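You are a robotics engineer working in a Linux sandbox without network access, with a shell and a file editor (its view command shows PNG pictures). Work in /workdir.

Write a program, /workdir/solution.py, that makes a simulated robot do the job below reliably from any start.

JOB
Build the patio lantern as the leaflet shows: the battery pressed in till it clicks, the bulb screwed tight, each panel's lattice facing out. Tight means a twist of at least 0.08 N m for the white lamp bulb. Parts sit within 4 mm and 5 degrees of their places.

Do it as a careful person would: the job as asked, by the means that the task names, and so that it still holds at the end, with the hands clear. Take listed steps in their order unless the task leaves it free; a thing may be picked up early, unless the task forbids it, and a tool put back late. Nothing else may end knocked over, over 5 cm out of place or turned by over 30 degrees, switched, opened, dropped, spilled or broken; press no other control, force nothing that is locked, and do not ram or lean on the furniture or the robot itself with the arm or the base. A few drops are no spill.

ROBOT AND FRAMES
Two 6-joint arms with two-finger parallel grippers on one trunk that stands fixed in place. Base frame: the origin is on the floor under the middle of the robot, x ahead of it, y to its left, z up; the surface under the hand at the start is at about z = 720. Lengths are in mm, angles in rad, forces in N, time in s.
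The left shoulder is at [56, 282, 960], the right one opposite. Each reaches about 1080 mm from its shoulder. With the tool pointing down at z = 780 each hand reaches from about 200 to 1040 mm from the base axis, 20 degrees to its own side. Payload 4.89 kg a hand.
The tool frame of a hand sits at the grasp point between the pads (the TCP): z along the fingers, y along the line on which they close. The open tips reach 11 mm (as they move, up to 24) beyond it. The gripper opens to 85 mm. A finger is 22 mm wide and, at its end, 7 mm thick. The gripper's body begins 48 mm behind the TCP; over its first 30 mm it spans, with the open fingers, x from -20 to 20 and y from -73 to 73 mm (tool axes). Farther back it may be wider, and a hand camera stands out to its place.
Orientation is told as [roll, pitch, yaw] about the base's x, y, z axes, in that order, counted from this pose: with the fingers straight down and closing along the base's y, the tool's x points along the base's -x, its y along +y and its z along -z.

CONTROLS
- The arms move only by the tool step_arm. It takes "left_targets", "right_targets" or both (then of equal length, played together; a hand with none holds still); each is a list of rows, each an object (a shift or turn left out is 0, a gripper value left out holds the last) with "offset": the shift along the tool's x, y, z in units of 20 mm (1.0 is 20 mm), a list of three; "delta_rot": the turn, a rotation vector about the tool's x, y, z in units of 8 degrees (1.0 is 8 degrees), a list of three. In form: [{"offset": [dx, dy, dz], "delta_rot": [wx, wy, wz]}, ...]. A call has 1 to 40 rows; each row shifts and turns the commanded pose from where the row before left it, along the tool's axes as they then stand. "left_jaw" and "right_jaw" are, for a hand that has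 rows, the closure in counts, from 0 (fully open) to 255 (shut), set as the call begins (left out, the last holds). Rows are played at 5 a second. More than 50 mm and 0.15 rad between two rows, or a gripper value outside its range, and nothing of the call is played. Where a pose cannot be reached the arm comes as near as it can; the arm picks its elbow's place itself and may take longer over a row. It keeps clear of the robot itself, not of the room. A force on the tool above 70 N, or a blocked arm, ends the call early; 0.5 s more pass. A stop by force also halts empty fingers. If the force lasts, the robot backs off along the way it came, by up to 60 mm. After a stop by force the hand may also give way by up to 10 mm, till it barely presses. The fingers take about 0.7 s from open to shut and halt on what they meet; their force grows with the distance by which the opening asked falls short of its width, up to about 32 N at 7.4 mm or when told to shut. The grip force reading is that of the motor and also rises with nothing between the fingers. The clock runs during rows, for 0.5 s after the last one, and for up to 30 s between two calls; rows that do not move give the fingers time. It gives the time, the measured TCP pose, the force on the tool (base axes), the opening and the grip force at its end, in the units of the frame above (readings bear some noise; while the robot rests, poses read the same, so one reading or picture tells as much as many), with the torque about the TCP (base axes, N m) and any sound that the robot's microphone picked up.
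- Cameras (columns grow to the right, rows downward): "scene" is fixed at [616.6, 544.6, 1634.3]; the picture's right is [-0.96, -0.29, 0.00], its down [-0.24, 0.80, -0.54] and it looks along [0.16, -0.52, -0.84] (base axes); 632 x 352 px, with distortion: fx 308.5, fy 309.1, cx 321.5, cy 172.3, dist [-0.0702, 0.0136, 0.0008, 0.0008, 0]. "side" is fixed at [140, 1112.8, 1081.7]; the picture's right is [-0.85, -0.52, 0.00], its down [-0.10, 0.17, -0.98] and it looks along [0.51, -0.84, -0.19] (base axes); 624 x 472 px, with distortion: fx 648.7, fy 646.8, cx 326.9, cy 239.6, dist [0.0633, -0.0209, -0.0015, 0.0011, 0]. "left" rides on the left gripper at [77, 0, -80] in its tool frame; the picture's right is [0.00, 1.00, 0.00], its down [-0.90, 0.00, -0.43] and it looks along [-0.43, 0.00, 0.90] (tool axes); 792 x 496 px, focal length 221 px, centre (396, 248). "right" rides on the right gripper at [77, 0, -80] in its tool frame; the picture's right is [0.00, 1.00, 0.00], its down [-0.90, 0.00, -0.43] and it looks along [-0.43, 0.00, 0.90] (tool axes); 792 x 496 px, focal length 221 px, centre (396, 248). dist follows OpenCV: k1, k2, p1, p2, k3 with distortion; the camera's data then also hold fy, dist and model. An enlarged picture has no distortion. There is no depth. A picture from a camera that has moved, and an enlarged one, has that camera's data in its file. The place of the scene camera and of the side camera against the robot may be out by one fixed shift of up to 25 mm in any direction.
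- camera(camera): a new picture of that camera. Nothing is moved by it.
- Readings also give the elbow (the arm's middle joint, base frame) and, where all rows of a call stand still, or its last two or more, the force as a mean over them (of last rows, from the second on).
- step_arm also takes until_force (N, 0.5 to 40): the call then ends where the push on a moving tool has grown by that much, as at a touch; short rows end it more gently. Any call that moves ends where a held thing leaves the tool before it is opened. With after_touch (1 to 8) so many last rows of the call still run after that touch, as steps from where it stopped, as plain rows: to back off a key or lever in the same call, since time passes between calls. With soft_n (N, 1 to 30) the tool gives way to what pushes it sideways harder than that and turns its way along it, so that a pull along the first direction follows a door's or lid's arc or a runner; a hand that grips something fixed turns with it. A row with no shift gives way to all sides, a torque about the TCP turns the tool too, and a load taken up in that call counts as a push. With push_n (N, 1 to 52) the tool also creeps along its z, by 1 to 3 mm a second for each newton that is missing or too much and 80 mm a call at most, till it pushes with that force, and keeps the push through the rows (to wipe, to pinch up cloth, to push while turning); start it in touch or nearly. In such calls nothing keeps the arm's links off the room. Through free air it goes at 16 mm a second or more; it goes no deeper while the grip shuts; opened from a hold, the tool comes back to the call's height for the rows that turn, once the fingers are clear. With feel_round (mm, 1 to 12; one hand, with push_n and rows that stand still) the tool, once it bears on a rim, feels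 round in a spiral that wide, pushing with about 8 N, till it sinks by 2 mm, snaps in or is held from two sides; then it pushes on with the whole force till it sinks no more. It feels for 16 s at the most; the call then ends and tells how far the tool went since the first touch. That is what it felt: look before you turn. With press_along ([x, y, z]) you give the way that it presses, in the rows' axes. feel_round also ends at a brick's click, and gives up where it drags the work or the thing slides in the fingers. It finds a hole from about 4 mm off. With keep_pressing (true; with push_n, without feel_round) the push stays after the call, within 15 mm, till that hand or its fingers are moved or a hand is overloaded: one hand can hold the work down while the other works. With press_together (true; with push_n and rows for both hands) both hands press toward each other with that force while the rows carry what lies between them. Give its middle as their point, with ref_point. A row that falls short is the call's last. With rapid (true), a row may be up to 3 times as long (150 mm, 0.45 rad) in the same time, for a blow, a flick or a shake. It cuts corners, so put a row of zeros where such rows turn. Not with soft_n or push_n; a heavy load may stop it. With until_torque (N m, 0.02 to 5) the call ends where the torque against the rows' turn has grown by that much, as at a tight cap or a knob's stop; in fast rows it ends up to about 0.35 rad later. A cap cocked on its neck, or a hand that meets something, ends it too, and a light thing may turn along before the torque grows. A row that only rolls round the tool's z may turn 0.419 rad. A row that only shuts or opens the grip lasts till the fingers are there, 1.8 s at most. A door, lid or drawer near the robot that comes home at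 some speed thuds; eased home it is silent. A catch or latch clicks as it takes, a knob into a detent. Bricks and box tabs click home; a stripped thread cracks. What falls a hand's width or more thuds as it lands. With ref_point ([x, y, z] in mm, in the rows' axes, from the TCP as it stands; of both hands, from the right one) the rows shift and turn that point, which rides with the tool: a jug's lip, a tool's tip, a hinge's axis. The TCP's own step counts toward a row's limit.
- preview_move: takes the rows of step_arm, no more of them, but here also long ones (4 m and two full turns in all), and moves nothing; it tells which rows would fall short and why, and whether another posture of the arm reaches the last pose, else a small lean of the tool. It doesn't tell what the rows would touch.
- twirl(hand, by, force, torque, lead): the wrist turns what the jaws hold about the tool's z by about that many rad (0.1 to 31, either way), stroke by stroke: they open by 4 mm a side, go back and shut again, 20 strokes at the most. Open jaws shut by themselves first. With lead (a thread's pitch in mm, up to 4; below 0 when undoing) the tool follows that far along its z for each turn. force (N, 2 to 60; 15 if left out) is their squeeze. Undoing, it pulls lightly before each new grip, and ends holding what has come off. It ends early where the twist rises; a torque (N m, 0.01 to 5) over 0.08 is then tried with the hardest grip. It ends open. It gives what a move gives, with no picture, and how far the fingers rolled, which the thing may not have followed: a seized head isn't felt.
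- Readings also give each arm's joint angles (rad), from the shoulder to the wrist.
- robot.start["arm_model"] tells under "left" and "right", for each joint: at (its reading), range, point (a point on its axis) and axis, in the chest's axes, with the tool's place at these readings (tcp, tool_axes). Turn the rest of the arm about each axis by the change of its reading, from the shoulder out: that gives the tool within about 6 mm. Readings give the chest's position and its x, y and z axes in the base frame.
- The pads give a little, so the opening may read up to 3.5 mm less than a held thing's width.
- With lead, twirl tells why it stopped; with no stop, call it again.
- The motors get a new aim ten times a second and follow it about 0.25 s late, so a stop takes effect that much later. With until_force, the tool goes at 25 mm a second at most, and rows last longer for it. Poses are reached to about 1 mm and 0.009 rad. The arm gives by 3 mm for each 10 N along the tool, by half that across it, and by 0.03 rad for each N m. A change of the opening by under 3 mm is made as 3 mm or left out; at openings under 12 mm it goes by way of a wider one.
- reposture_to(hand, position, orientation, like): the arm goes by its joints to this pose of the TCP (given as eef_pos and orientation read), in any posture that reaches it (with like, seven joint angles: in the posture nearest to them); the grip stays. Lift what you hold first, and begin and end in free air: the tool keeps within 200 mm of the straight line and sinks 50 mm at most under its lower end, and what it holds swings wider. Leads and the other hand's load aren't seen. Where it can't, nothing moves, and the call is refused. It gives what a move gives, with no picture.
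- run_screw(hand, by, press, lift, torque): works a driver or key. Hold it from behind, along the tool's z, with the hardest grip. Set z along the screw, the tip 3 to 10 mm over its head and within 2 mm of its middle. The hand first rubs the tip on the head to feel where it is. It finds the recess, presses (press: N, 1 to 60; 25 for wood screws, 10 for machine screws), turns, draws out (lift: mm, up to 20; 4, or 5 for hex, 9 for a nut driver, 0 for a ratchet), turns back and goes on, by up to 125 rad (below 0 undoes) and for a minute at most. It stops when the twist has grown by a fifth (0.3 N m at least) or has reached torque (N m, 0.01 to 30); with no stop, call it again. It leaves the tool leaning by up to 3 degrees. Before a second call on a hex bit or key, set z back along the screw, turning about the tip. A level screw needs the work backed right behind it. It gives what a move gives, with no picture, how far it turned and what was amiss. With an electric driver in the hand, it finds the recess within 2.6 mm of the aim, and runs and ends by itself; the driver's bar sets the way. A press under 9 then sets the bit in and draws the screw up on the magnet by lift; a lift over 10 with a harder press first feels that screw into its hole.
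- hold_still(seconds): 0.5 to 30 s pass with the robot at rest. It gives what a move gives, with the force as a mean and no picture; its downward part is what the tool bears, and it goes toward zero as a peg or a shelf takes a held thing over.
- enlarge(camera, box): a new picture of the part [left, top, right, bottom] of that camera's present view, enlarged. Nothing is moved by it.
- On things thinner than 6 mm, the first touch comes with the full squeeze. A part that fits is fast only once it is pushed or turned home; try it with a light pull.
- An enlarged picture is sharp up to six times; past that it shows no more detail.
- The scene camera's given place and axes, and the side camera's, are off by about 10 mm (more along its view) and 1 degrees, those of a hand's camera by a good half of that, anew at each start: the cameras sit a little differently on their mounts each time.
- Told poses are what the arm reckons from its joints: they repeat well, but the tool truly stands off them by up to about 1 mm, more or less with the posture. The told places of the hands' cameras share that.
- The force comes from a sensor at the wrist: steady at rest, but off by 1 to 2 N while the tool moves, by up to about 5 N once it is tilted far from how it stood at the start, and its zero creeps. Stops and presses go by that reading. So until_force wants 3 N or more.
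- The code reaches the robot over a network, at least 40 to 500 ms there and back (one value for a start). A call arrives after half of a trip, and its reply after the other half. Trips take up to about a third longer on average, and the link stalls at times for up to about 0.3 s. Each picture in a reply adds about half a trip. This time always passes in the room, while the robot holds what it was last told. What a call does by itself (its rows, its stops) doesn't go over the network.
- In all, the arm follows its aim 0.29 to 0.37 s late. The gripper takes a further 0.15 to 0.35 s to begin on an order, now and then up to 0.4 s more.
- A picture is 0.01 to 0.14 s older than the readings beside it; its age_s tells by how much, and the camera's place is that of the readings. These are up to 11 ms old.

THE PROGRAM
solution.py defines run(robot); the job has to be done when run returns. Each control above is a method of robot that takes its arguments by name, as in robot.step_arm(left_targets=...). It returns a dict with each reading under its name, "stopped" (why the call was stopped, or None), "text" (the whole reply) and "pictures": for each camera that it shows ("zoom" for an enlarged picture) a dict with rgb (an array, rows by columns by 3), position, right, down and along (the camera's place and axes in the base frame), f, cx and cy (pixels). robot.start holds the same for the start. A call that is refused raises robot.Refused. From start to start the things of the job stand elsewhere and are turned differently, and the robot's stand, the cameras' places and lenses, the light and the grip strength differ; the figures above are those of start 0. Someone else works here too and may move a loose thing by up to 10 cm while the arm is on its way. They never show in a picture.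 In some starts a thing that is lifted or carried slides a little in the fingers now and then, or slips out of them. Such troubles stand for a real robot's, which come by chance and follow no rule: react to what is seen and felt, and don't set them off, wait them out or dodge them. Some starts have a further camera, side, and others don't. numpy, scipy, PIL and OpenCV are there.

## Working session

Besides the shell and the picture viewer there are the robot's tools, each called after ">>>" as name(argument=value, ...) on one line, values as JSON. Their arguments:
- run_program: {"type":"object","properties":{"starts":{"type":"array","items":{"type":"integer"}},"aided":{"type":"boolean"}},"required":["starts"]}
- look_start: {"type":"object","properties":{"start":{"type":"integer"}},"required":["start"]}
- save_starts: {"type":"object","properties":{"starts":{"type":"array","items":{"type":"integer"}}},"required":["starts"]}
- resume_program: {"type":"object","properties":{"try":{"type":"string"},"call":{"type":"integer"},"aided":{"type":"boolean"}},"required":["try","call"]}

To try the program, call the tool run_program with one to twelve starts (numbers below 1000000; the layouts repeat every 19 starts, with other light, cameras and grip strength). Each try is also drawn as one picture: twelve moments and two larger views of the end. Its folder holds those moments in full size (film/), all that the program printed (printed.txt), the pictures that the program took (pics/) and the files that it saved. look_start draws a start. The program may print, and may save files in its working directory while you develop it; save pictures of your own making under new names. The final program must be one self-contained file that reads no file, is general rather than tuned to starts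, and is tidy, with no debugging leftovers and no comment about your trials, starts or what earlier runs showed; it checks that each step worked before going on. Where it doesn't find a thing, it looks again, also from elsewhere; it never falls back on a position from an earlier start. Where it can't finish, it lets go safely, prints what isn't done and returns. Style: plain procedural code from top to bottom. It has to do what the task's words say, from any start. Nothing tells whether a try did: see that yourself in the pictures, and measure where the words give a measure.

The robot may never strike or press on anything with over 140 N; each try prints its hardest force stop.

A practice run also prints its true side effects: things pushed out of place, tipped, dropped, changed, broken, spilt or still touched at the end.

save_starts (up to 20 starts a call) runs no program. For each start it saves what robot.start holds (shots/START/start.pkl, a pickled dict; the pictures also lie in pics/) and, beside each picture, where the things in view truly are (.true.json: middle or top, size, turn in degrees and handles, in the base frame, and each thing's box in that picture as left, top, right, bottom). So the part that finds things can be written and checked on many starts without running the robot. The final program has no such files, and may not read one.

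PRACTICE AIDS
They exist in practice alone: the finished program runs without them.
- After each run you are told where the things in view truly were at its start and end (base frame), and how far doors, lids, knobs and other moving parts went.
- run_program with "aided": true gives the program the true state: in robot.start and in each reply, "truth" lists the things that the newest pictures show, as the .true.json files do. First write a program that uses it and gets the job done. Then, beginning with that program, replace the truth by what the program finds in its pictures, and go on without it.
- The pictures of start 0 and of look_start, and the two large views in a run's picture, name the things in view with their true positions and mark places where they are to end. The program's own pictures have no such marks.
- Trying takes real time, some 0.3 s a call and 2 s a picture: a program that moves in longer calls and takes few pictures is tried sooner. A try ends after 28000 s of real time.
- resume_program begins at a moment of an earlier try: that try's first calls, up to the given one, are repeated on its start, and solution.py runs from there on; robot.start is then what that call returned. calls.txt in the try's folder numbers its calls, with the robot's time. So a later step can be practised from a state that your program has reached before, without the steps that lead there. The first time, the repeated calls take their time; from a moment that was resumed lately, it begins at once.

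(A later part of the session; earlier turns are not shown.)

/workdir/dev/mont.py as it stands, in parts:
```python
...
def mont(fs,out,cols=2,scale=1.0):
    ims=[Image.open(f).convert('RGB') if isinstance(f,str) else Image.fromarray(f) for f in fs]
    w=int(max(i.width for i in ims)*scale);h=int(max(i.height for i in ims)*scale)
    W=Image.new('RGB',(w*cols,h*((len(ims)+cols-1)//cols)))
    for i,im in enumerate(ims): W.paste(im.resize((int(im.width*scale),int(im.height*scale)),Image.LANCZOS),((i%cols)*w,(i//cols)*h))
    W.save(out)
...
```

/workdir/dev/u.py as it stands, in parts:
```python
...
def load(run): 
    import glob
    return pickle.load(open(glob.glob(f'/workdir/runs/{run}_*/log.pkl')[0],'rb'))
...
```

```bash
cd /workdir && ls -la . dev tmp runs
```

```text
.:
total 44
drwxr-xr-x  8 agent agent 4096 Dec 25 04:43 .
drwxr-xr-x 22 root  root  4096 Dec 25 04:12 ..
drwxr-xr-x  2 agent agent 4096 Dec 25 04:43 dev
drwxr-xr-x  2 agent agent 4096 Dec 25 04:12 pics
drwxr-xr-x 18 agent agent 4096 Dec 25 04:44 runs
drwxr-xr-x 21 agent agent 4096 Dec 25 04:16 shots
-rw-r--r--  1 agent agent 5894 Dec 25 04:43 solution.py
drwxr-xr-x  3 agent agent 4096 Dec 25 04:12 start0
drwxr-xr-x  2 agent agent 4096 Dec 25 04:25 tmp

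dev:
total 52
drwxr-xr-x 2 agent agent 4096 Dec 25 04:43 .
drwxr-xr-x 8 agent agent 4096 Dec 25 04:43 ..
-rw-r--r-- 1 agent agent 1088 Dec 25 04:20 e1.py
-rw-r--r-- 1 agent agent  975 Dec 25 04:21 e2.py
-rw-r--r-- 1 agent agent 2987 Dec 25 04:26 e3.py
-rw-r--r-- 1 agent agent 2803 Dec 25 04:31 e4.py
-rw-r--r-- 1 agent agent 1656 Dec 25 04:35 e5.py
-rw-r--r-- 1 agent agent  237 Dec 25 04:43 e6.py
-rw-r--r-- 1 agent agent 3111 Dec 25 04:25 fit0.py
-rw-r--r-- 1 agent agent 2426 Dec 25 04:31 kin.py
-rw-r--r-- 1 agent agent 3225 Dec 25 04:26 lib0.py
-rw-r--r-- 1 agent agent  562 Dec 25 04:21 mont.py
-rw-r--r-- 1 agent agent 1211 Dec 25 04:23 u.py

runs:
total 72
drwxr-xr-x 18 agent agent 4096 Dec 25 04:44 .
drwxr-xr-x  8 agent agent 4096 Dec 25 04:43 ..
drwxr-xr-x  4 agent agent 4096 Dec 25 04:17 002_start0
drwxr-xr-x  4 agent agent 4096 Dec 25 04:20 003_start0
drwxr-xr-x  4 agent agent 4096 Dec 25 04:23 004_start1
drwxr-xr-x  4 agent agent 4096 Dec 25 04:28 005_start14
drwxr-xr-x  4 agent agent 4096 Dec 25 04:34 006_start7
drwxr-xr-x  4 agent agent 4096 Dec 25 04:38 007_start14
drwxr-xr-x  4 agent agent 4096 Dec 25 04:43 008_start0
drwxr-xr-x  4 agent agent 4096 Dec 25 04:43 008_start1
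drwxr-xr-x  4 agent agent 4096 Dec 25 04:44 008_start10
drwxr-xr-x  4 agent agent 4096 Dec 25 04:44 008_start2
drwxr-xr-x  4 agent agent 4096 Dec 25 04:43 008_start3
drwxr-xr-x  4 agent agent 4096 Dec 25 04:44 008_start4
drwxr-xr-x  4 agent agent 4096 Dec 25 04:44 008_start5
drwxr-xr-x  4 agent agent 4096 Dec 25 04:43 008_start6
drwxr-xr-x  4 agent agent 4096 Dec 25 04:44 008_start8
drwxr-xr-x  4 agent agent 4096 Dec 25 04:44 008_start9

tmp:
total 3984
drwxr-xr-x 2 agent agent    4096 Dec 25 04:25 .
drwxr-xr-x 8 agent agent    4096 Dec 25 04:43 ..
-rw-r--r-- 1 agent agent    2381 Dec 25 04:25 b1.py
-rw-r--r-- 1 agent agent     970 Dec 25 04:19 k.py
-rw-r--r-- 1 agent agent 1168841 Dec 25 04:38 m.png
-rw-r--r-- 1 agent agent 2885805 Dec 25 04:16 scenes.png
-rw-r--r-- 1 agent agent     650 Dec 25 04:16 tt.py
```

```bash
cd /workdir && cat dev/lib0.py dev/kin.py dev/e6.py
```

```text
import numpy as np, pickle, os
from scipy.spatial.transform import Rotation as Rot
np.set_printoptions(precision=3,suppress=True,linewidth=170)
R0=np.diag([-1.,1,-1])
S={}
LOG=[]
def note(r,tag=''):
    S['last']=r
    LOG.append((tag,r))
    return r
def dump():
    pickle.dump(LOG,open('log.pkl','wb'))
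def pose(h):
    r=S['last']
    return np.array(r[h+'_eef_pos']),Rot.from_euler('xyz',r[h+'_orientation']).as_matrix()@R0
def down(yaw=0,lean=0):
    return Rot.from_euler('z',yaw,degrees=True).as_matrix()@Rot.from_euler('y',-lean,degrees=True).as_matrix()@R0
def rows_to(p0,Ra,p1,Rb,step=40.,n=None):
    w=Rot.from_matrix(Ra.T@Rb).as_rotvec()
    n=n or max(1,int(np.ceil(max(np.linalg.norm(p1-p0)/step,np.linalg.norm(w)/0.13))))
    rows=[]
    for i in range(n):
        R=Ra@Rot.from_rotvec(w*i/n).as_matrix()
        rows.append({'offset':(R.T@(p1-p0)/n/20).tolist(),'delta_rot':(w/n/np.radians(8)).tolist()})
    return rows
def brief(h,r=None):
    r=r or S['last']
    return f"t={r['time_s']} F={r[h+'_force']} T={r[h+'_wrist_torque']} open={r[h+'_opening']} gf={r[h+'_grasp_force']}"
def extra(r):
    return [l for l in r['text'].split('\n') if not l.startswith(('left_','right_','chest','time_s','left joints','right joints'))]
def move(h,p,R=None,step=40.,jaw=None,still=0,say=True,**kw):
    p0,Ra=S['cmd'][h]; p=np.array(p,float); R=Ra if R is None else R
    rows=rows_to(p0,Ra,p,R,step)+[{'offset':[0,0,0]}]*still
    while rows:
        a={h+'_targets':rows[:40]}; rows=rows[40:]
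        if jaw is not None: a[h+'_jaw']=jaw
        r=note(S['robot'].step_arm(**a,**kw),'move')
        if r['stopped'] or 'out of reach' in r['text']: break
    S['cmd'][h]=pose(h) if r['stopped'] or 'out of reach' in r['text'] or 'push_n' in kw or 'soft_n' in kw else (p,R)
    if say: print('move',h,p,'err',pose(h)[0]-p,np.degrees(Rot.from_matrix(pose(h)[1]@R.T).as_rotvec()).round(2),brief(h),extra(r))
    return r
def tr(name):
    r=S['robot'].camera(camera='scene'); out=[(t['centre'],t['yaw'],t['tilt'],t['foot_top_z']) for t in r.get('truth',[]) if name in t['name']]
    print('truth',name,out); return out
def jaw(h,c,n=5):
    r=note(S['robot'].step_arm(**{h+'_targets':[{'offset':[0,0,0]}]*n,h+'_jaw':c}),'jaw')
    print('jaw',c,brief(h),extra(r)); return r
def shot(c,box=None,tag=''):
    r=S['robot'].enlarge(camera=c,box=box) if box else S['robot'].camera(camera=c)
    LOG.append((tag or 'shot',dict(r,state={k:v for k,v in S['last'].items() if k not in('pictures','arm_model')})))
    return r['pictures']['zoom' if box else c]
def begin(robot):
    S['robot']=robot; LOG.clear(); note(robot.start,'start'); S['cmd']={h:pose(h) for h in('left','right')}
def things(name,cam='scene'):
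    r=S['robot'].camera(camera=cam)
    return [t for t in r.get('truth',[]) if name in t['name']]
def Z(a): return Rot.from_euler('z',a,degrees=True).as_matrix()
def cnt(w): return int(round(255*(1-w/85.)))
def zoom_at(h,X,k=4,tag=''):
    p,R=pose(h); c=p+R@[77,0,-80]; d=R.T@(np.array(X,float)-c)
    z=d@[-.4305,0,.9026]; u=396+221.1*d[1]/z; v=248+221.1*(d@[-.9026,0,-.4305])/z
    w,hh=396/k,248/k; u=np.clip(u,w,792-w); v=np.clip(v,hh,496-hh)
    return shot(h,[int(u-w),int(v-hh),int(u+w),int(v+hh)],tag)
SIDE = {'left': 1.0, 'right': -1.0}
JOINT_LOW = np.array([-2.9, -1.55, 0.22, -1.05, 0.3, -3.02])
JOINT_HIGH = np.array([2.9, 1.9, 2.7, 4.6, 2.84, 3.02])
def rot(x=0.0, y=0.0, z=0.0):
    return Rot.from_rotvec([x, y, z]).as_matrix()
def joints_for(hand, p, R):
    mirror = np.array([1.0, SIDE[hand], 1.0])
    x, z = R[:, 0] * mirror, R[:, 2] * mirror
    w = p * mirror - 242 * z - (60, 420, 960)
    if np.hypot(w[0], w[1]) < 200:
        return None
    out = np.sqrt(w[0] ** 2 + w[1] ** 2 - 134 ** 2)
    heading = np.arctan2(w[1], w[0]) + np.arctan2(134, out)
    x, z = rot(z=-heading) @ x, rot(z=-heading) @ z
    bend = np.arccos(np.clip(-z[1], -1, 1))
    pitch = np.arctan2(-z[0], -z[2])
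    a, b = out - 100 * np.cos(pitch), w[2] + 100 * np.sin(pitch)
    cosine = (a * a + b * b - 425 ** 2 - 392 ** 2) / (2 * 425 * 392)
    if abs(cosine) > 1:
        return None
    elbow = np.arccos(cosine)
    shoulder = np.arctan2(a, b) - np.arctan2(392 * np.sin(elbow), 425 + 392 * cosine)
    x = rot(x=-bend) @ rot(y=-pitch) @ x
    q = np.array([-heading, shoulder, elbow, shoulder + elbow - pitch, bend, np.arctan2(x[2], -x[0])])
    return q if np.all((q > JOINT_LOW) & (q < JOINT_HIGH)) else None
def tool_for(hand,q):
    mirror = np.array([1.0, SIDE[hand], 1.0])
    A=rot(z=-q[0]); pitch=q[1]+q[2]-q[3]
    B=A@rot(y=pitch)@rot(x=q[4])@rot(y=q[5])
    w=np.array([60,420,960])+A@[425*np.sin(q[1])+392*np.sin(q[1]+q[2])+100*np.cos(pitch),-134,425*np.cos(q[1])+392*np.cos(q[1]+q[2])-100*np.sin(pitch)]
    x,z=-B[:,0]*mirror,-B[:,1]*mirror
    return w*mirror+242*z,np.c_[x,np.cross(z,x),z]
def rows_along(poses):
    rows=[]
    for (p0,Ra),(p1,Rb) in zip(poses,poses[1:]): rows+=rows_to(p0,Ra,p1,Rb,45)
    return rows
def swing(h,p,R,jaw=None):
    p0,Ra=pose(h); q0=np.delete(S['last'][h+'_joint angles'],2); q1=joints_for(h,np.array(p,float),R)
    assert q1 is not None,(h,p,R)
    n=int(np.ceil(max(np.abs(q1-q0).max()/.1,np.linalg.norm(p-p0)/35)))+1
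    rows=rows_along([(p0,Ra)]+[tool_for(h,q0+(q1-q0)*t) for t in np.linspace(0,1,n+1)[1:]])
    while rows:
        a={h+'_targets':rows[:40]}; rows=rows[40:]
        if jaw is not None: a[h+'_jaw']=jaw
        r=note(S['robot'].step_arm(**a),'swing')
    S['cmd'][h]=(np.array(p,float),R)
    print('swing',h,p,'err',pose(h)[0]-p,q1,brief(h),extra(r))
def sync(h): S['cmd'][h]=pose(h)
def rel(h,d,**kw): return move(h,S['cmd'][h][0]+np.array(d,float),**kw)
def run(robot):
    begin(robot)
    for h in SIDE: swing(h,np.array([620,200*SIDE[h],1200.]),down(0,8))
    for h in SIDE:
        shot(h,[198,45,594,293],'survey_'+h)
    for h in SIDE: shot(h,None,'wide_'+h)
    shot('scene'); dump()
```

```bash
cd /workdir && cat dev/u.py dev/fit0.py dev/mont.py tmp/b1.py tmp/tt.py
```

```text
import pickle,numpy as np,cv2,sys
from scipy.spatial.transform import Rotation as Rot
from PIL import Image
np.set_printoptions(precision=3,suppress=True,linewidth=170)
R0=np.diag([-1.,1,-1])
def load(run): 
    import glob
    return pickle.load(open(glob.glob(f'/workdir/runs/{run}_*/log.pkl')[0],'rb'))
def proj(p,X):
    d=np.asarray(X,float)-p['position']
    z=d@p['along']
    return np.stack([p['cx']+p['f']*(d@p['right'])/z,p['cy']+p['f']*(d@p['down'])/z],-1)
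def rect(p,o,ex,ey,w,h,res):
    u,v=np.meshgrid(np.arange(-w/2,w/2,res),np.arange(h/2,-h/2,-res))
    X=np.array(o)+u[...,None]*np.array(ex)+v[...,None]*np.array(ey)
    q=proj(p,X).astype(np.float32)-.5
    return cv2.remap(p['rgb'],q[...,0],q[...,1],cv2.INTER_CUBIC)
def grid(im,w,h,res,step=10):
    im=im.copy()
    for x in np.arange(-(w//2//step)*step,w/2,step):
        c=int(round((x+w/2)/res)); im[::4,c]=(255,0,0); cv2.putText(im,str(int(x)),(c+1,10),0,.33,(255,255,0))
    for y in np.arange(-(h//2//step)*step,h/2,step):
        c=min(int(round((h/2-y)/res)),im.shape[0]-1); im[c,::4]=(255,0,0); cv2.putText(im,str(int(y)),(1,c-1),0,.33,(255,255,0))
    return im
def save(im,f='/workdir/tmp/m.png'): Image.fromarray(im).save(f)
from u import *
from scipy.optimize import least_squares
MOUNT_P=np.array([77.,0,-80]); a_=np.arctan2(0.4305,0.9026)
MOUNT_R=np.array([[0,1,0],[-np.cos(a_),0,-np.sin(a_)],[-np.sin(a_),0,np.cos(a_)]]).T
def rv(w): return Rot.from_rotvec(w).as_matrix()
def mkview(p,blur=1.0):
    A=np.array([p['right'],p['down'],p['along']]).T; U,_,V=np.linalg.svd(A); A=U@V
    return dict(rgb=p['rgb'],img=cv2.GaussianBlur(np.log(p['rgb'].astype(np.float32)+12),(0,0),blur),R=A,c=np.array(p['position'],float),f=p['f'],cx=p['cx'],cy=p['cy'])
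def pr(v,X,e=None):
    R,c=v['R'],v['c']
    if e is not None: c=c+R@e[:3]; R=R@rv(e[3:6])
    d=(X-c)@R
    return d[:,:2]/d[:,2:]*v['f']+[v['cx'],v['cy']]
def seg(a,b,n):
    a,b=np.array(a,float),np.array(b,float); t=np.linspace(.1,.9,n)[:,None]
    return np.c_[a+(b-a)*t,np.tile((b-a)/np.linalg.norm(b-a),(n,1))]
def rectl(cx,cy,hx,hy,z,n):
    c=[(cx-hx,cy-hy,z),(cx+hx,cy-hy,z),(cx+hx,cy+hy,z),(cx-hx,cy+hy,z)]
    return np.vstack([seg(c[i],c[(i+1)%4],n) for i in range(4)])
def circ(cx,cy,r,z,n):
    t=np.arange(n)*2*np.pi/n
    return np.c_[cx+r*np.cos(t),cy+r*np.sin(t),0*t+z,-np.sin(t),np.cos(t),0*t]
def search(v,q,t,reach,thr=.03):
    n=np.c_[-t[:,1],t[:,0]]; s=np.arange(-reach-1,reach+1.01,.5); k=np.array([-3,-1.5,0,1.5,3])
    P=(q[:,None,None]+s[None,:,None,None]*n[:,None,None]+k[None,None,:,None]*t[:,None,None]-.5).astype(np.float32)
    I=cv2.remap(v['img'],P[...,0].reshape(len(q),-1),P[...,1].reshape(len(q),-1),cv2.INTER_LINEAR,borderMode=cv2.BORDER_REPLICATE).reshape(len(q),len(s),len(k),3).mean(2)
    g=np.linalg.norm(I[:,2:]-I[:,:-2],axis=2); s=s[1:-1]
    pk=(g[:,1:-1]>g[:,:-2])&(g[:,1:-1]>=g[:,2:])&(g[:,1:-1]>thr)
    sc=np.where(pk,np.sqrt(g[:,1:-1])*np.exp(-.5*(s[1:-1]/(reach*.5))**2),0)
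    j=sc.argmax(1)+1; i=np.arange(len(q)); a,b,c=g[i,j-1],g[i,j],g[i,j+1]
    off=s[j]+.25*(a-c)/np.minimum(a-2*b+c,-1e-6)
    H,W=v['img'].shape[:2]
    ok=(sc.max(1)>0)&(q[:,0]>4)&(q[:,0]<W-4)&(q[:,1]>4)&(q[:,1]<H-4)
    return q+off[:,None]*n,n,ok
def fit(views,model,x,reaches,prior=None,verbose=False):
    # model(x,i)->(world pts N x 6, eye)
    x=np.array(x,float)
    for reach in reaches:
        obs=[]
        for i,v in enumerate(views):
            M,e=model(x,i); q=pr(v,M[:,:3],e); t=pr(v,M[:,:3]+M[:,3:]*.5,e)-q; t/=np.linalg.norm(t,axis=1,keepdims=True)
            obs.append(search(v,q,t,reach))
        def parts(x):
            out=[]
            for i,(v,(Q,n,ok)) in enumerate(zip(views,obs)):
                M,e=model(x,i); out.append(((pr(v,M[:,:3],e)-Q)*n).sum(1)[ok])
            return out
        def res(x):
            return np.concatenate(parts(x)+([prior(x)] if prior else []))
        x=least_squares(res,x,loss='cauchy',f_scale=max(.5,reach/6),x_scale='jac',max_nfev=15).x
        if verbose: print(reach,[(len(r),round(float(np.median(abs(r))),2)) for r in parts(x)])
    return x
def place(M,p,R): return np.c_[M[:,:3]@R.T+p,M[:,3:]@R.T]
def draw(v,M,e=None,col=(255,0,0)):
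    im=v['rgb'].copy()
    for q in pr(v,M[:,:3],e): cv2.circle(im,(int((q[0]-.5)*8),int((q[1]-.5)*8)),6,col,-1,cv2.LINE_AA,3)
    return im
import sys
from PIL import Image
def mont(fs,out,cols=2,scale=1.0):
    ims=[Image.open(f).convert('RGB') if isinstance(f,str) else Image.fromarray(f) for f in fs]
    w=int(max(i.width for i in ims)*scale);h=int(max(i.height for i in ims)*scale)
    W=Image.new('RGB',(w*cols,h*((len(ims)+cols-1)//cols)))
    for i,im in enumerate(ims): W.paste(im.resize((int(im.width*scale),int(im.height*scale)),Image.LANCZOS),((i%cols)*w,(i//cols)*h))
    W.save(out)
if __name__=='__main__':
    mont(sys.argv[3:],'/workdir/tmp/m.png',int(sys.argv[1]),float(sys.argv[2]))
import sys; sys.path.insert(0,'dev')
from fit0 import *
L=load('004')
Z=[(mkview(r['pictures']['zoom']),r['state']) for t,r in L if 'zoom' in r.get('pictures',{})]
idx=[0,1,2,3,5,7,8]
V=[Z[i][0] for i in idx]
def base(d):
    hw,s,so,sy,sx,sh,by,br,bz,tr,tz,top=d
    return np.vstack([rectl(0,0,hw,hw,0,20)]+[rectl(a*s,b*s,so,so,0,6) for a in(-1,1) for b in (-1,1)]+[rectl(0,sy,sx,sh,0,8),circ(0,by,br,bz,24),circ(0,by,tr,tz,12)])+[0,0,top,0,0,0]
d0=np.array([79,58.5,12.5,-33,32.5,13.5,12,20.5,5,5.3,17,750.])
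# per view init by planar pose
M0=base(d0); P=[]
for v in V:
    best=None
    gx=cv2.Sobel(v['img'],cv2.CV_32F,1,0);gy=cv2.Sobel(v['img'],cv2.CV_32F,0,1);G=cv2.GaussianBlur(np.minimum(np.sqrt((gx**2+gy**2).sum(2)),1),(0,0),3)
    for dx in np.arange(-16,17,1.):
        for dy in np.arange(-16,17,1.):
            q=pr(v,place(M0,[711+dx,26+dy,0],rv([0,0,np.radians(26)]))[:,:3]).astype(int); ok=(q[:,0]>=0)&(q[:,0]<792)&(q[:,1]>=0)&(q[:,1]<496)
            s=G[q[ok,1],q[ok,0]].sum()
            if best is None or s>best[0]: best=(s,dx,dy)
    m=lambda x,i:(place(M0-[0,0,750,0,0,0],x[:3],rv(x[3:6])@rv([0,0,np.radians(26)])),None)
    x=fit([v],m,[711+best[1],26+best[2],750,0,0,0],[14,10,6,4,3]); P.append(x); print(best,x)
# hand-eye init
def r0(y):
    out=[]
    for v,x in zip(V,P):
        A=place(M0-[0,0,750,0,0,0],x[:3],rv(x[3:6])@rv([0,0,np.radians(26)]))[::10,:3]; B=place(M0,[y[6],y[7],y[9]],rv([0,0,y[8]]))[::10,:3]
        out.append((pr(v,A)-pr(v,B,y[:6])).ravel())
    return np.concatenate(out)
y=least_squares(r0,[0,0,0,0,0,0,711,26,.45,0],x_scale='jac').x; print(y,np.std(r0(y)))
for mode in ('cam','tcp'):
    VV=[]
    for i in idx:
        v,st=Z[i]; v=dict(v)
        if mode=='tcp':
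            R=Rot.from_euler('xyz',st['right_orientation']).as_matrix()@R0; v['c']=st['right_eef_pos']+R@MOUNT_P; v['R']=R@MOUNT_R
        VV.append(v)
    m=lambda x,i:(place(base(x[9:]),[x[6],x[7],0],rv([0,0,x[8]])),x[:6])
    x=fit(VV,m,np.r_[y[:9],d0[:-1],750+y[9]],[10,6,4,3,3],verbose=True); print(mode,x[:3],np.degrees(x[3:6]),x[6:8],np.degrees(x[8]),x[9:])
    for i,v in enumerate(VV):
        mm=lambda z,_:(place(base(x[9:])-[0,0,x[-1],0,0,0],z[:3],rv(z[3:6])@rv([0,0,x[8]])),x[:6])
        z=fit([v],mm,[x[6],x[7],x[-1],0,0,0],[5,3,2]); print('   ',z[:3]-[x[6],x[7],x[-1]],np.degrees(z[3:]))
save(np.hstack([draw(VV[i],*m(x,i)) for i in (0,5)]))
import json,glob,pickle
for s in range(19):
    th={}
    for f in sorted(glob.glob(f'shots/{s}/pics/*.true.json')):
        for t in json.load(open(f))['things']:
            th[(t['name'],tuple(t['centre']))]=t
    d=pickle.load(open(f'shots/{s}/start.pkl','rb'))
    print('== start',s,d['left_eef_pos'],d['right_eef_pos'],d['chest position'],list(d['pictures']),[ (p['rgb'].shape,p['f']) for p in d['pictures'].values()])
    for k in sorted(th):
        t=th[k]; print('   ',t['name'],t['centre'],t['size'],t['yaw'],t['tilt'],t['foot_top_z'],{a:b for a,b in t.items() if a not in ('name','centre','size','yaw','tilt','foot_top_z','box')} or '')
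```

```bash
cd /workdir && cat dev/e3.py dev/e4.py dev/e5.py; python3 tmp/tt.py | head -42; ls start0/pics shots/0/pics; python3 -c "import numpy,scipy,cv2;print(numpy.__version__,scipy.__version__,cv2.__version__)"
```

```text
def run(robot):
    begin(robot)
    h='right'
    move('left',[560,330,1040],down(0))
    b=things('base')[0]; c=np.array(b['centre'])*[1,1,0]; boss=c+Z(b['yaw'])@[0,12,0]
    move(h,boss+[0,0,800],down(b['yaw']),jaw=cnt(56))
    b=things('base',h)[0]; c=np.array(b['centre'])*[1,1,0]; boss=c+Z(b['yaw'])@[0,12,0]; print(b)
    move(h,boss+[0,0,800],down(b['yaw']))
    move(h,boss+[0,0,773.5],until_force=10)
    jaw(h,255,2)
    move(h,boss+[0,0,783.5],step=5,still=4)
    print(things('base',h))
    move(h,boss+[-70,0,783.5],step=15,still=3)
    move(h,boss+[-70,0,773.5],step=5,still=3)
    print(things('base',h))
    jaw(h,cnt(56),2)
    move(h,boss+[-70,0,950])
    # roof
    t=things('roof',h)[0]; c=np.array(t['centre'])*[1,1,0]; y=(t['yaw']+45)%90-45
    move(h,c+[0,0,900],down(y),jaw=cnt(50)); zoom_at(h,c+[0,0,750],2)
    move(h,c+[0,0,800]); t=things('roof',h)[0]; c=np.array(t['centre'])*[1,1,0]; print(t)
    move(h,c+[0,0,800]); move(h,c+[0,0,778],until_force=10)
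    jaw(h,255,2)
    move(h,c+[0,0,900],still=3)
    move(h,[560,-130,1000],down(y))
    R=Rot.from_euler('x',70,degrees=True).as_matrix()@down(y)
    move(h,[560,-130,1000],R)
    move('left',[560,130,1000],Rot.from_euler('x',-70,degrees=True).as_matrix()@down(0))
    P,Rr=pose(h); zoom_at('left',P+Rr[:,2]*50,3); shot('left')
    move('left',[560,330,1040],down(0))
    move(h,[560,-130,1000],down(y))
    move(h,c+[0,0,900]); move(h,c+[0,0,790]); move(h,c+[0,0,770],until_force=8); jaw(h,cnt(50),2); move(h,c+[0,0,980])
    # posts
    for k in range(2):
        ps=sorted([t for t in things('post',h) if t['name']=='grooved post' and t['foot_top_z'][1]<888],key=lambda t:-t['centre'][1]); t=ps[0]; print(t)
        c=np.array(t['centre'])*[1,1,0]; y=(t['yaw']+45)%90-45
        move(h,c+[0,0,940],down(y),jaw=cnt(40)); zoom_at(h,c+[0,0,886],6)
        move(h,c+[0,0,876],until_force=10); jaw(h,255,2)
        move(h,c+[0,0,930],still=3); shot(h)
        b=things('base',h)[0]; so=np.array(b['centre'])*[1,1,0]+Z(b['yaw'])@[58*(1-2*k),58,0]; yb=(b['yaw']+45)%90-45
        move(h,c+[0,0,1060]);move(h,so+[0,0,1060],down(yb))
        move(h,so+[0,0,902],down(yb),still=2); zoom_at(h,so+[0,0,750],5)
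        move(h,so+[0,0,870],until_force=10,step=5); move(h,S['cmd'][h][0],still=3)
        move(h,S['cmd'][h][0],still=5,push_n=20)
        jaw(h,cnt(40),2); move(h,so+[0,0,1000]); move(h,[650,-200,1000],down(0))
        print([(t['centre'],t['yaw'],t['tilt'],t['foot_top_z']) for t in things('grooved',h)])
    h='left'
    t=sorted(things('lattice',h),key=lambda t:t['centre'][1])[0]; c=np.array(t['centre'])*[1,1,0]
    move(h,c+[0,0,920],down(t['yaw'])); zoom_at(h,c+[0,0,867],2)
    move(h,c+[0,-20,930],down(t['yaw']+90)); zoom_at(h,c+[0,0,820],2)
    t=things('bulb',h) or things('bulb'); t=t[0]; c=np.array(t['centre'])*[1,1,0]
    move(h,c+[0,0,950],down(0))
    for y in (-81,99):
        move(h,c+Z(y)@[-100,0,830],down(y)); zoom_at(h,c+[0,0,738],4); move(h,c+[0,0,950],down(0))
    dump()
def st(name,h):
    t=things(name,h) or things(name); print('TRUTH',[(x['centre'],x['yaw'],x['tilt'],x['foot_top_z']) for x in t]); return t[0]
def stand(h,name,dyaw,w,tip,u,zt,spot,yaw2,half):
    t=st(name,h); c=np.array(t['centre']); d=Z(t['yaw']+dyaw)@[1,0,0]; R=down(t['yaw']+dyaw+180,30)
    tipc=np.array([c[0],c[1],zt])+d*u; p=tipc-R[:,2]*tip
    swing(h,p+[0,0,230],R,jaw=cnt(w+22)); move(h,p+[0,0,45]); zoom_at(h,c,3)
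    t=st(name,h); p+=np.array(t['centre'])-c; c=np.array(t['centre']); move(h,p+[0,0,45])
    move(h,p,until_force=6); jaw(h,255,2); move(h,p+[0,0,230]); shot(h); st(name,h)
    inhand=R.T@(c-p); R2=down(yaw2,-60); p2=np.array([*spot,720+half])-R2@inhand
    swing(h,p2+[0,0,230],R2); shot('side'); move(h,p2+[0,0,12]); shot('side'); st(name,h)
    move(h,p2+[0,0,-4],until_force=4,step=2); st(name,h); jaw(h,cnt(w+20),2); move(h,pose(h)[0]-R2[:,2]*60); move(h,pose(h)[0]+[0,0,200]); sync(h); st(name,h)
def run(robot):
    begin(robot); h='left'
    for k in SIDE: print(joints_for(k,*pose(k)),S['last'][k+'_joint angles'],tool_for(k,joints_for(k,*pose(k)))[0],pose(k)[0])
    move('right',[500,-450,1050],down(0))
    stand(h,'battery',-90,60,19,-2,727.5,(600,130),120,18)
    t=st('battery',h); c=np.array(t['centre']); y=(t['yaw']+90)%180-90
    swing(h,c+[0,0,220],down(y),jaw=cnt(40)); move(h,c+[0,0,90]); zoom_at(h,c,3)
    move(h,c+[0,0,26],until_force=6); jaw(h,255,2); move(h,c+[0,0,220])
    b=st('base',h); s=np.array([*b['centre'][:2],0])+Z(b['yaw'])@[0,-32,0]; yb=(b['yaw']+90)%180-90
    swing(h,s+[0,0,900],down(yb)); move(h,s+[0,0,810]); b=st('base',h); s=np.array([*b['centre'][:2],0])+Z(b['yaw'])@[0,-32,0];move(h,s+[0,0,810])
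    move(h,s+[0,0,770],until_force=6,step=4); st('battery',h)
    for f in (10,20,30,40):
        r=rel(h,[0,0,0],still=4,push_n=f); print(r['text'][-300:]); st('battery',h)
    jaw(h,cnt(32),2); rel(h,[0,0,200]); sync(h); st('battery',h)
    stand(h,'bulb',90,36,23,2,728,(600,130),120,37)
    t=st('bulb',h); c=np.array(t['centre'])
    swing(h,c+[0,0,220],down(0),jaw=cnt(56)); move(h,c+[0,0,90]); zoom_at(h,c,3)
    move(h,c+[0,0,22],until_force=6); jaw(h,255,2); move(h,c+[0,0,220])
    b=st('base',h); s=np.array([*b['centre'][:2],0])+Z(b['yaw'])@[0,12,0]
    swing(h,s+[0,0,900],down(100)); move(h,s+[0,0,840]); zoom_at(h,s+[0,0,770],3)
    move(h,s+[0,0,810],until_force=4,step=2); st('bulb',h)
    r=rel(h,[0,0,0],still=4,push_n=6); st('bulb',h)
    for k in range(3):
        r=note(robot.step_arm(left_targets=[{'delta_rot':[0,0,1.5]}]*6,push_n=6,until_torque=.15)); print(pose(h)[0],brief(h),extra(r)); st('bulb',h)
    for k in range(2):
        r=note(robot.twirl(hand=h,by=20,lead=2,torque=.15)); print(pose(h)[0],brief(h),extra(r)); st('bulb',h)
    sync(h); rel(h,[0,0,150],jaw=cnt(60)); st('bulb',h)
    dump()
def run(robot):
    begin(robot); h='left'
    move('right',[550,-400,1050],down(0))
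    t=sorted(things('lattice',h),key=lambda t:t['centre'][1])[0]; c=np.array(t['centre'])*[1,1,0]
    hold=things('panel holder')[0]; print(t,hold)
    c=np.array(hold['centre'])*[1,1,0]+Z(hold['yaw'])@[0,-90,0]
    move(h,c+[0,0,930],down(t['yaw']),jaw=cnt(30)); zoom_at(h,c+[0,0,867],3)
    move(h,c+[0,0,862],until_force=6); jaw(h,255,2); move(h,c+[0,0,900],step=10); move(h,c+[0,0,1050]); sync(h)
    shot(h); P,R=pose(h); zoom_at(h,P+R@[51,0,60],2.5)
    ps=[np.array(t['centre']) for t in things('grooved',h) if t['foot_top_z'][1]>888]; print(ps)
    m=np.array([639.05,79.5,0]); A=Z(-13)
    swing(h,m+[0,0,1050],down(-13)); move(h,m+[0,0,1028]); zoom_at(h,m+[0,0,890],3); zoom_at(h,m+A@[-55,0,890],6);zoom_at(h,m+A@[55,0,890],6)
    for dx,dy in [(0,-3),(0,-2),(0,-1),(0,0),(0,1),(0,2),(0,3),(-3,0),(-2,0),(-1,0),(1,0),(2,0),(3,0)]:
        move(h,m+A@[dx,dy,1028],say=False); p0=pose(h)[0]
        r=move(h,m+A@[dx,dy,1012],until_force=3,step=2,say=False)
        print(dx,dy,A.T@(p0-m),A.T@(pose(h)[0]-m),brief(h),bool(r['stopped']),[(t['centre'],t['tilt']) for t in r['truth'] if t['centre'][2]>810 and t['name']!='leaflet'])
        move(h,m+A@[dx,dy,1028],down(-13),say=False)
    move(h,m+[0,0,1028]); r=move(h,m+[0,0,1012],until_force=3,step=2)
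    if r['stopped']: rel(h,[0,0,0],still=2,push_n=8,feel_round=4)
    sync(h); rel(h,[0,0,-150],until_force=8,step=10); shot(h)
    jaw(h,cnt(20),2); rel(h,[0,0,80]); zoom_at(h,m+[0,0,890],2.5)
    print([(t['centre'],t['yaw'],t['tilt'],t['foot_top_z']) for t in things('',h) if t['centre'][2]>810])
    dump()
== start 0 [650.1, 267.6, 1033.5] [680.8, -282.9, 1019.9] [-0.1, 0.1, 959.8] ['scene', 'right', 'left', 'side'] [((352, 632, 3), 308.5), ((496, 792, 3), 221.1), ((496, 792, 3), 221.1), ((472, 624, 3), 648.7)]
    green battery pack [652.0, 397.0, 731.0] [60.0, 22.0, 36.0] 61.0 90 [720.0, 742.0] 
    grooved post [897.0, -330.0, 808.0] [20.0, 20.0, 156.0] -98.0 0 [730.0, 886.0] 
    grooved post [906.0, -269.0, 808.0] [20.0, 20.0, 156.0] -98.0 0 [730.0, 886.0] 
    grooved post [915.0, -208.0, 808.0] [20.0, 20.0, 156.0] -98.0 0 [730.0, 886.0] 
    grooved post [924.0, -146.0, 808.0] [20.0, 20.0, 156.0] -98.0 0 [730.0, 886.0] 
    lantern base [859.0, 39.0, 743.0] [164.0, 164.0, 47.0] -154.0 0 [720.0, 767.0] 
    lantern roof [689.0, -293.0, 748.0] [166.0, 166.0, 56.0] 5.0 0 [720.0, 776.0] 
    lattice panel [865.0, 260.0, 797.0] [103.0, 4.0, 139.0] -21.0 3 [728.0, 867.0] 
    lattice panel [886.0, 316.0, 797.0] [103.0, 4.0, 139.0] -21.0 3 [728.0, 867.0] 
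    lattice panel [908.0, 373.0, 797.0] [103.0, 4.0, 139.0] -21.0 3 [728.0, 867.0] 
    lattice panel [929.0, 429.0, 797.0] [103.0, 4.0, 139.0] -21.0 3 [728.0, 867.0] 
    panel holder [898.0, 348.0, 734.0] [132.0, 240.0, 28.0] -21.0 0 [720.0, 748.0] 
    post holder [910.0, -238.0, 737.0] [70.0, 250.0, 34.0] -8.0 0 [720.0, 754.0] 
    white lamp bulb [627.0, 47.0, 738.0] [36.0, 36.0, 74.0] -59.0 90 [720.0, 756.0] 
== start 1 [537.6, 160.4, 1033.4] [600.8, -318.8, 988.5] [-0.1, 0.3, 960.1] ['scene', 'right', 'left', 'side'] [((352, 632, 3), 298.3), ((496, 792, 3), 221.1), ((496, 792, 3), 221.1), ((472, 624, 3), 531.6)]
    green battery pack [661.0, 282.0, 731.0] [60.0, 22.0, 36.0] -152.0 90 [720.0, 742.0] 
    grooved post [888.0, -105.0, 808.0] [20.0, 20.0, 156.0] -85.0 0 [730.0, 886.0] 
    grooved post [894.0, -166.0, 808.0] [20.0, 20.0, 156.0] -85.0 0 [730.0, 886.0] 
    grooved post [899.0, -228.0, 808.0] [20.0, 20.0, 156.0] -85.0 0 [730.0, 886.0] 
    grooved post [905.0, -290.0, 808.0] [20.0, 20.0, 156.0] -85.0 0 [730.0, 886.0] 
    lantern base [711.0, 26.0, 743.0] [164.0, 164.0, 47.0] 26.0 0 [720.0, 767.0] 
    lantern roof [707.0, -349.0, 748.0] [166.0, 166.0, 56.0] 106.0 0 [720.0, 776.0] 
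    lattice panel [911.0, 129.0, 797.0] [103.0, 4.0, 139.0] 0.0 3 [728.0, 867.0] 
    lattice panel [911.0, 189.0, 797.0] [103.0, 4.0, 139.0] 0.0 3 [728.0, 867.0] 
    lattice panel [912.0, 249.0, 797.0] [103.0, 4.0, 139.0] 0.0 3 [728.0, 867.0] 
    lattice panel [912.0, 309.0, 797.0] [103.0, 4.0, 139.0] 0.0 3 [728.0, 867.0] 
    post holder [897.0, -197.0, 737.0] [70.0, 250.0, 34.0] 5.0 0 [720.0, 754.0] 
    white lamp bulb [767.0, 482.0, 738.0] [36.0, 36.0, 74.0] 110.0 90 [720.0, 756.0] 
== start 2 [617.7, 203.0, 984.0] [597.7, -321.2, 1059.1] [-0.1, 0.2, 960.3] ['scene', 'right', 'left', 'side'] [((352, 632, 3), 450.4), ((496, 792, 3), 221.1), ((496, 792, 3), 221.1), ((472, 624, 3), 648.7)]
    green battery pack [626.0, -42.0, 731.0] [60.0, 22.0, 36.0] -123.0 90 [720.0, 742.0] 
    grooved post [926.0, -168.0, 808.0] [20.0, 20.0, 156.0] -83.0 0 [730.0, 886.0] 
    grooved post [934.0, -230.0, 808.0] [20.0, 20.0, 156.0] -83.0 0 [730.0, 886.0] 
    grooved post [942.0, -291.0, 808.0] [20.0, 20.0, 156.0] -83.0 0 [730.0, 886.0] 
    grooved post [950.0, -353.0, 808.0] [20.0, 20.0, 156.0] -83.0 0 [730.0, 886.0] 
    lantern base [770.0, 17.0, 743.0] [164.0, 164.0, 47.0] -91.0 0 [720.0, 767.0] 
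    lantern roof [742.0, -308.0, 748.0] [166.0, 166.0, 56.0] -60.0 0 [720.0, 776.0] 
    lattice panel [842.0, 196.0, 797.0] [103.0, 4.0, 139.0] -21.0 3 [728.0, 867.0] 
    lattice panel [864.0, 252.0, 797.0] [103.0, 4.0, 139.0] -21.0 3 [728.0, 867.0] 
    lattice panel [886.0, 308.0, 797.0] [103.0, 4.0, 139.0] -21.0 3 [728.0, 867.0] 
    lattice panel [908.0, 364.0, 797.0] [103.0, 4.0, 139.0] -21.0 3 [728.0, 867.0] 
    panel holder [877.0, 284.0, 734.0] [132.0, 240.0, 28.0] -21.0 0 [720.0, 748.0] 
shots/0/pics:
000_left.json
000_left.png
000_left.true.json
000_right.json
000_right.png
000_right.true.json
000_scene.json
000_scene.png
000_scene.true.json
000_side.json
000_side.png
000_side.true.json

start0/pics:
000_left.json
000_left.png
000_right.json
000_right.png
000_scene.json
000_scene.png
000_side.json
000_side.png
2.3.5 1.16.1 4.12.0Traceback (most recent call last):
  File "/workdir/tmp/tt.py", line 8, in <module>
    print('== start',s,d['left_eef_pos'],d['right_eef_pos'],d['chest position'],list(d['pictures']),[ (p['rgb'].shape,p['f']) for p in d['pictures'].values()])
    ~~~~~^^^^^^^^^^^^^^^^^^^^^^^^^^^^^^^^^^^^^^^^^^^^^^^^^^^^^^^^^^^^^^^^^^^^^^^^^^^^^^^^^^^^^^^^^^^^^^^^^^^^^^^^^^^^^^^^^^^^^^^^^^^^^^^^^^^^^^^^^^^^^^^^^^^^^^
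BrokenPipeError: [Errno 32] Broken pipe
```

```bash
cd /workdir && python3 - <<'E'
import sys,pickle; sys.path.insert(0,'dev')
from mont import mont
ims=[]
for s in (0,2,9):
    L=pickle.load(open(f'runs/008_start{s}/log.pkl','rb'))
    for t,r in L:
        if t.startswith('survey'): ims.append(r['pictures']['zoom']['rgb'])
mont(ims,'tmp/m.png',2,1.0)
E
```

```text
(no output)
```

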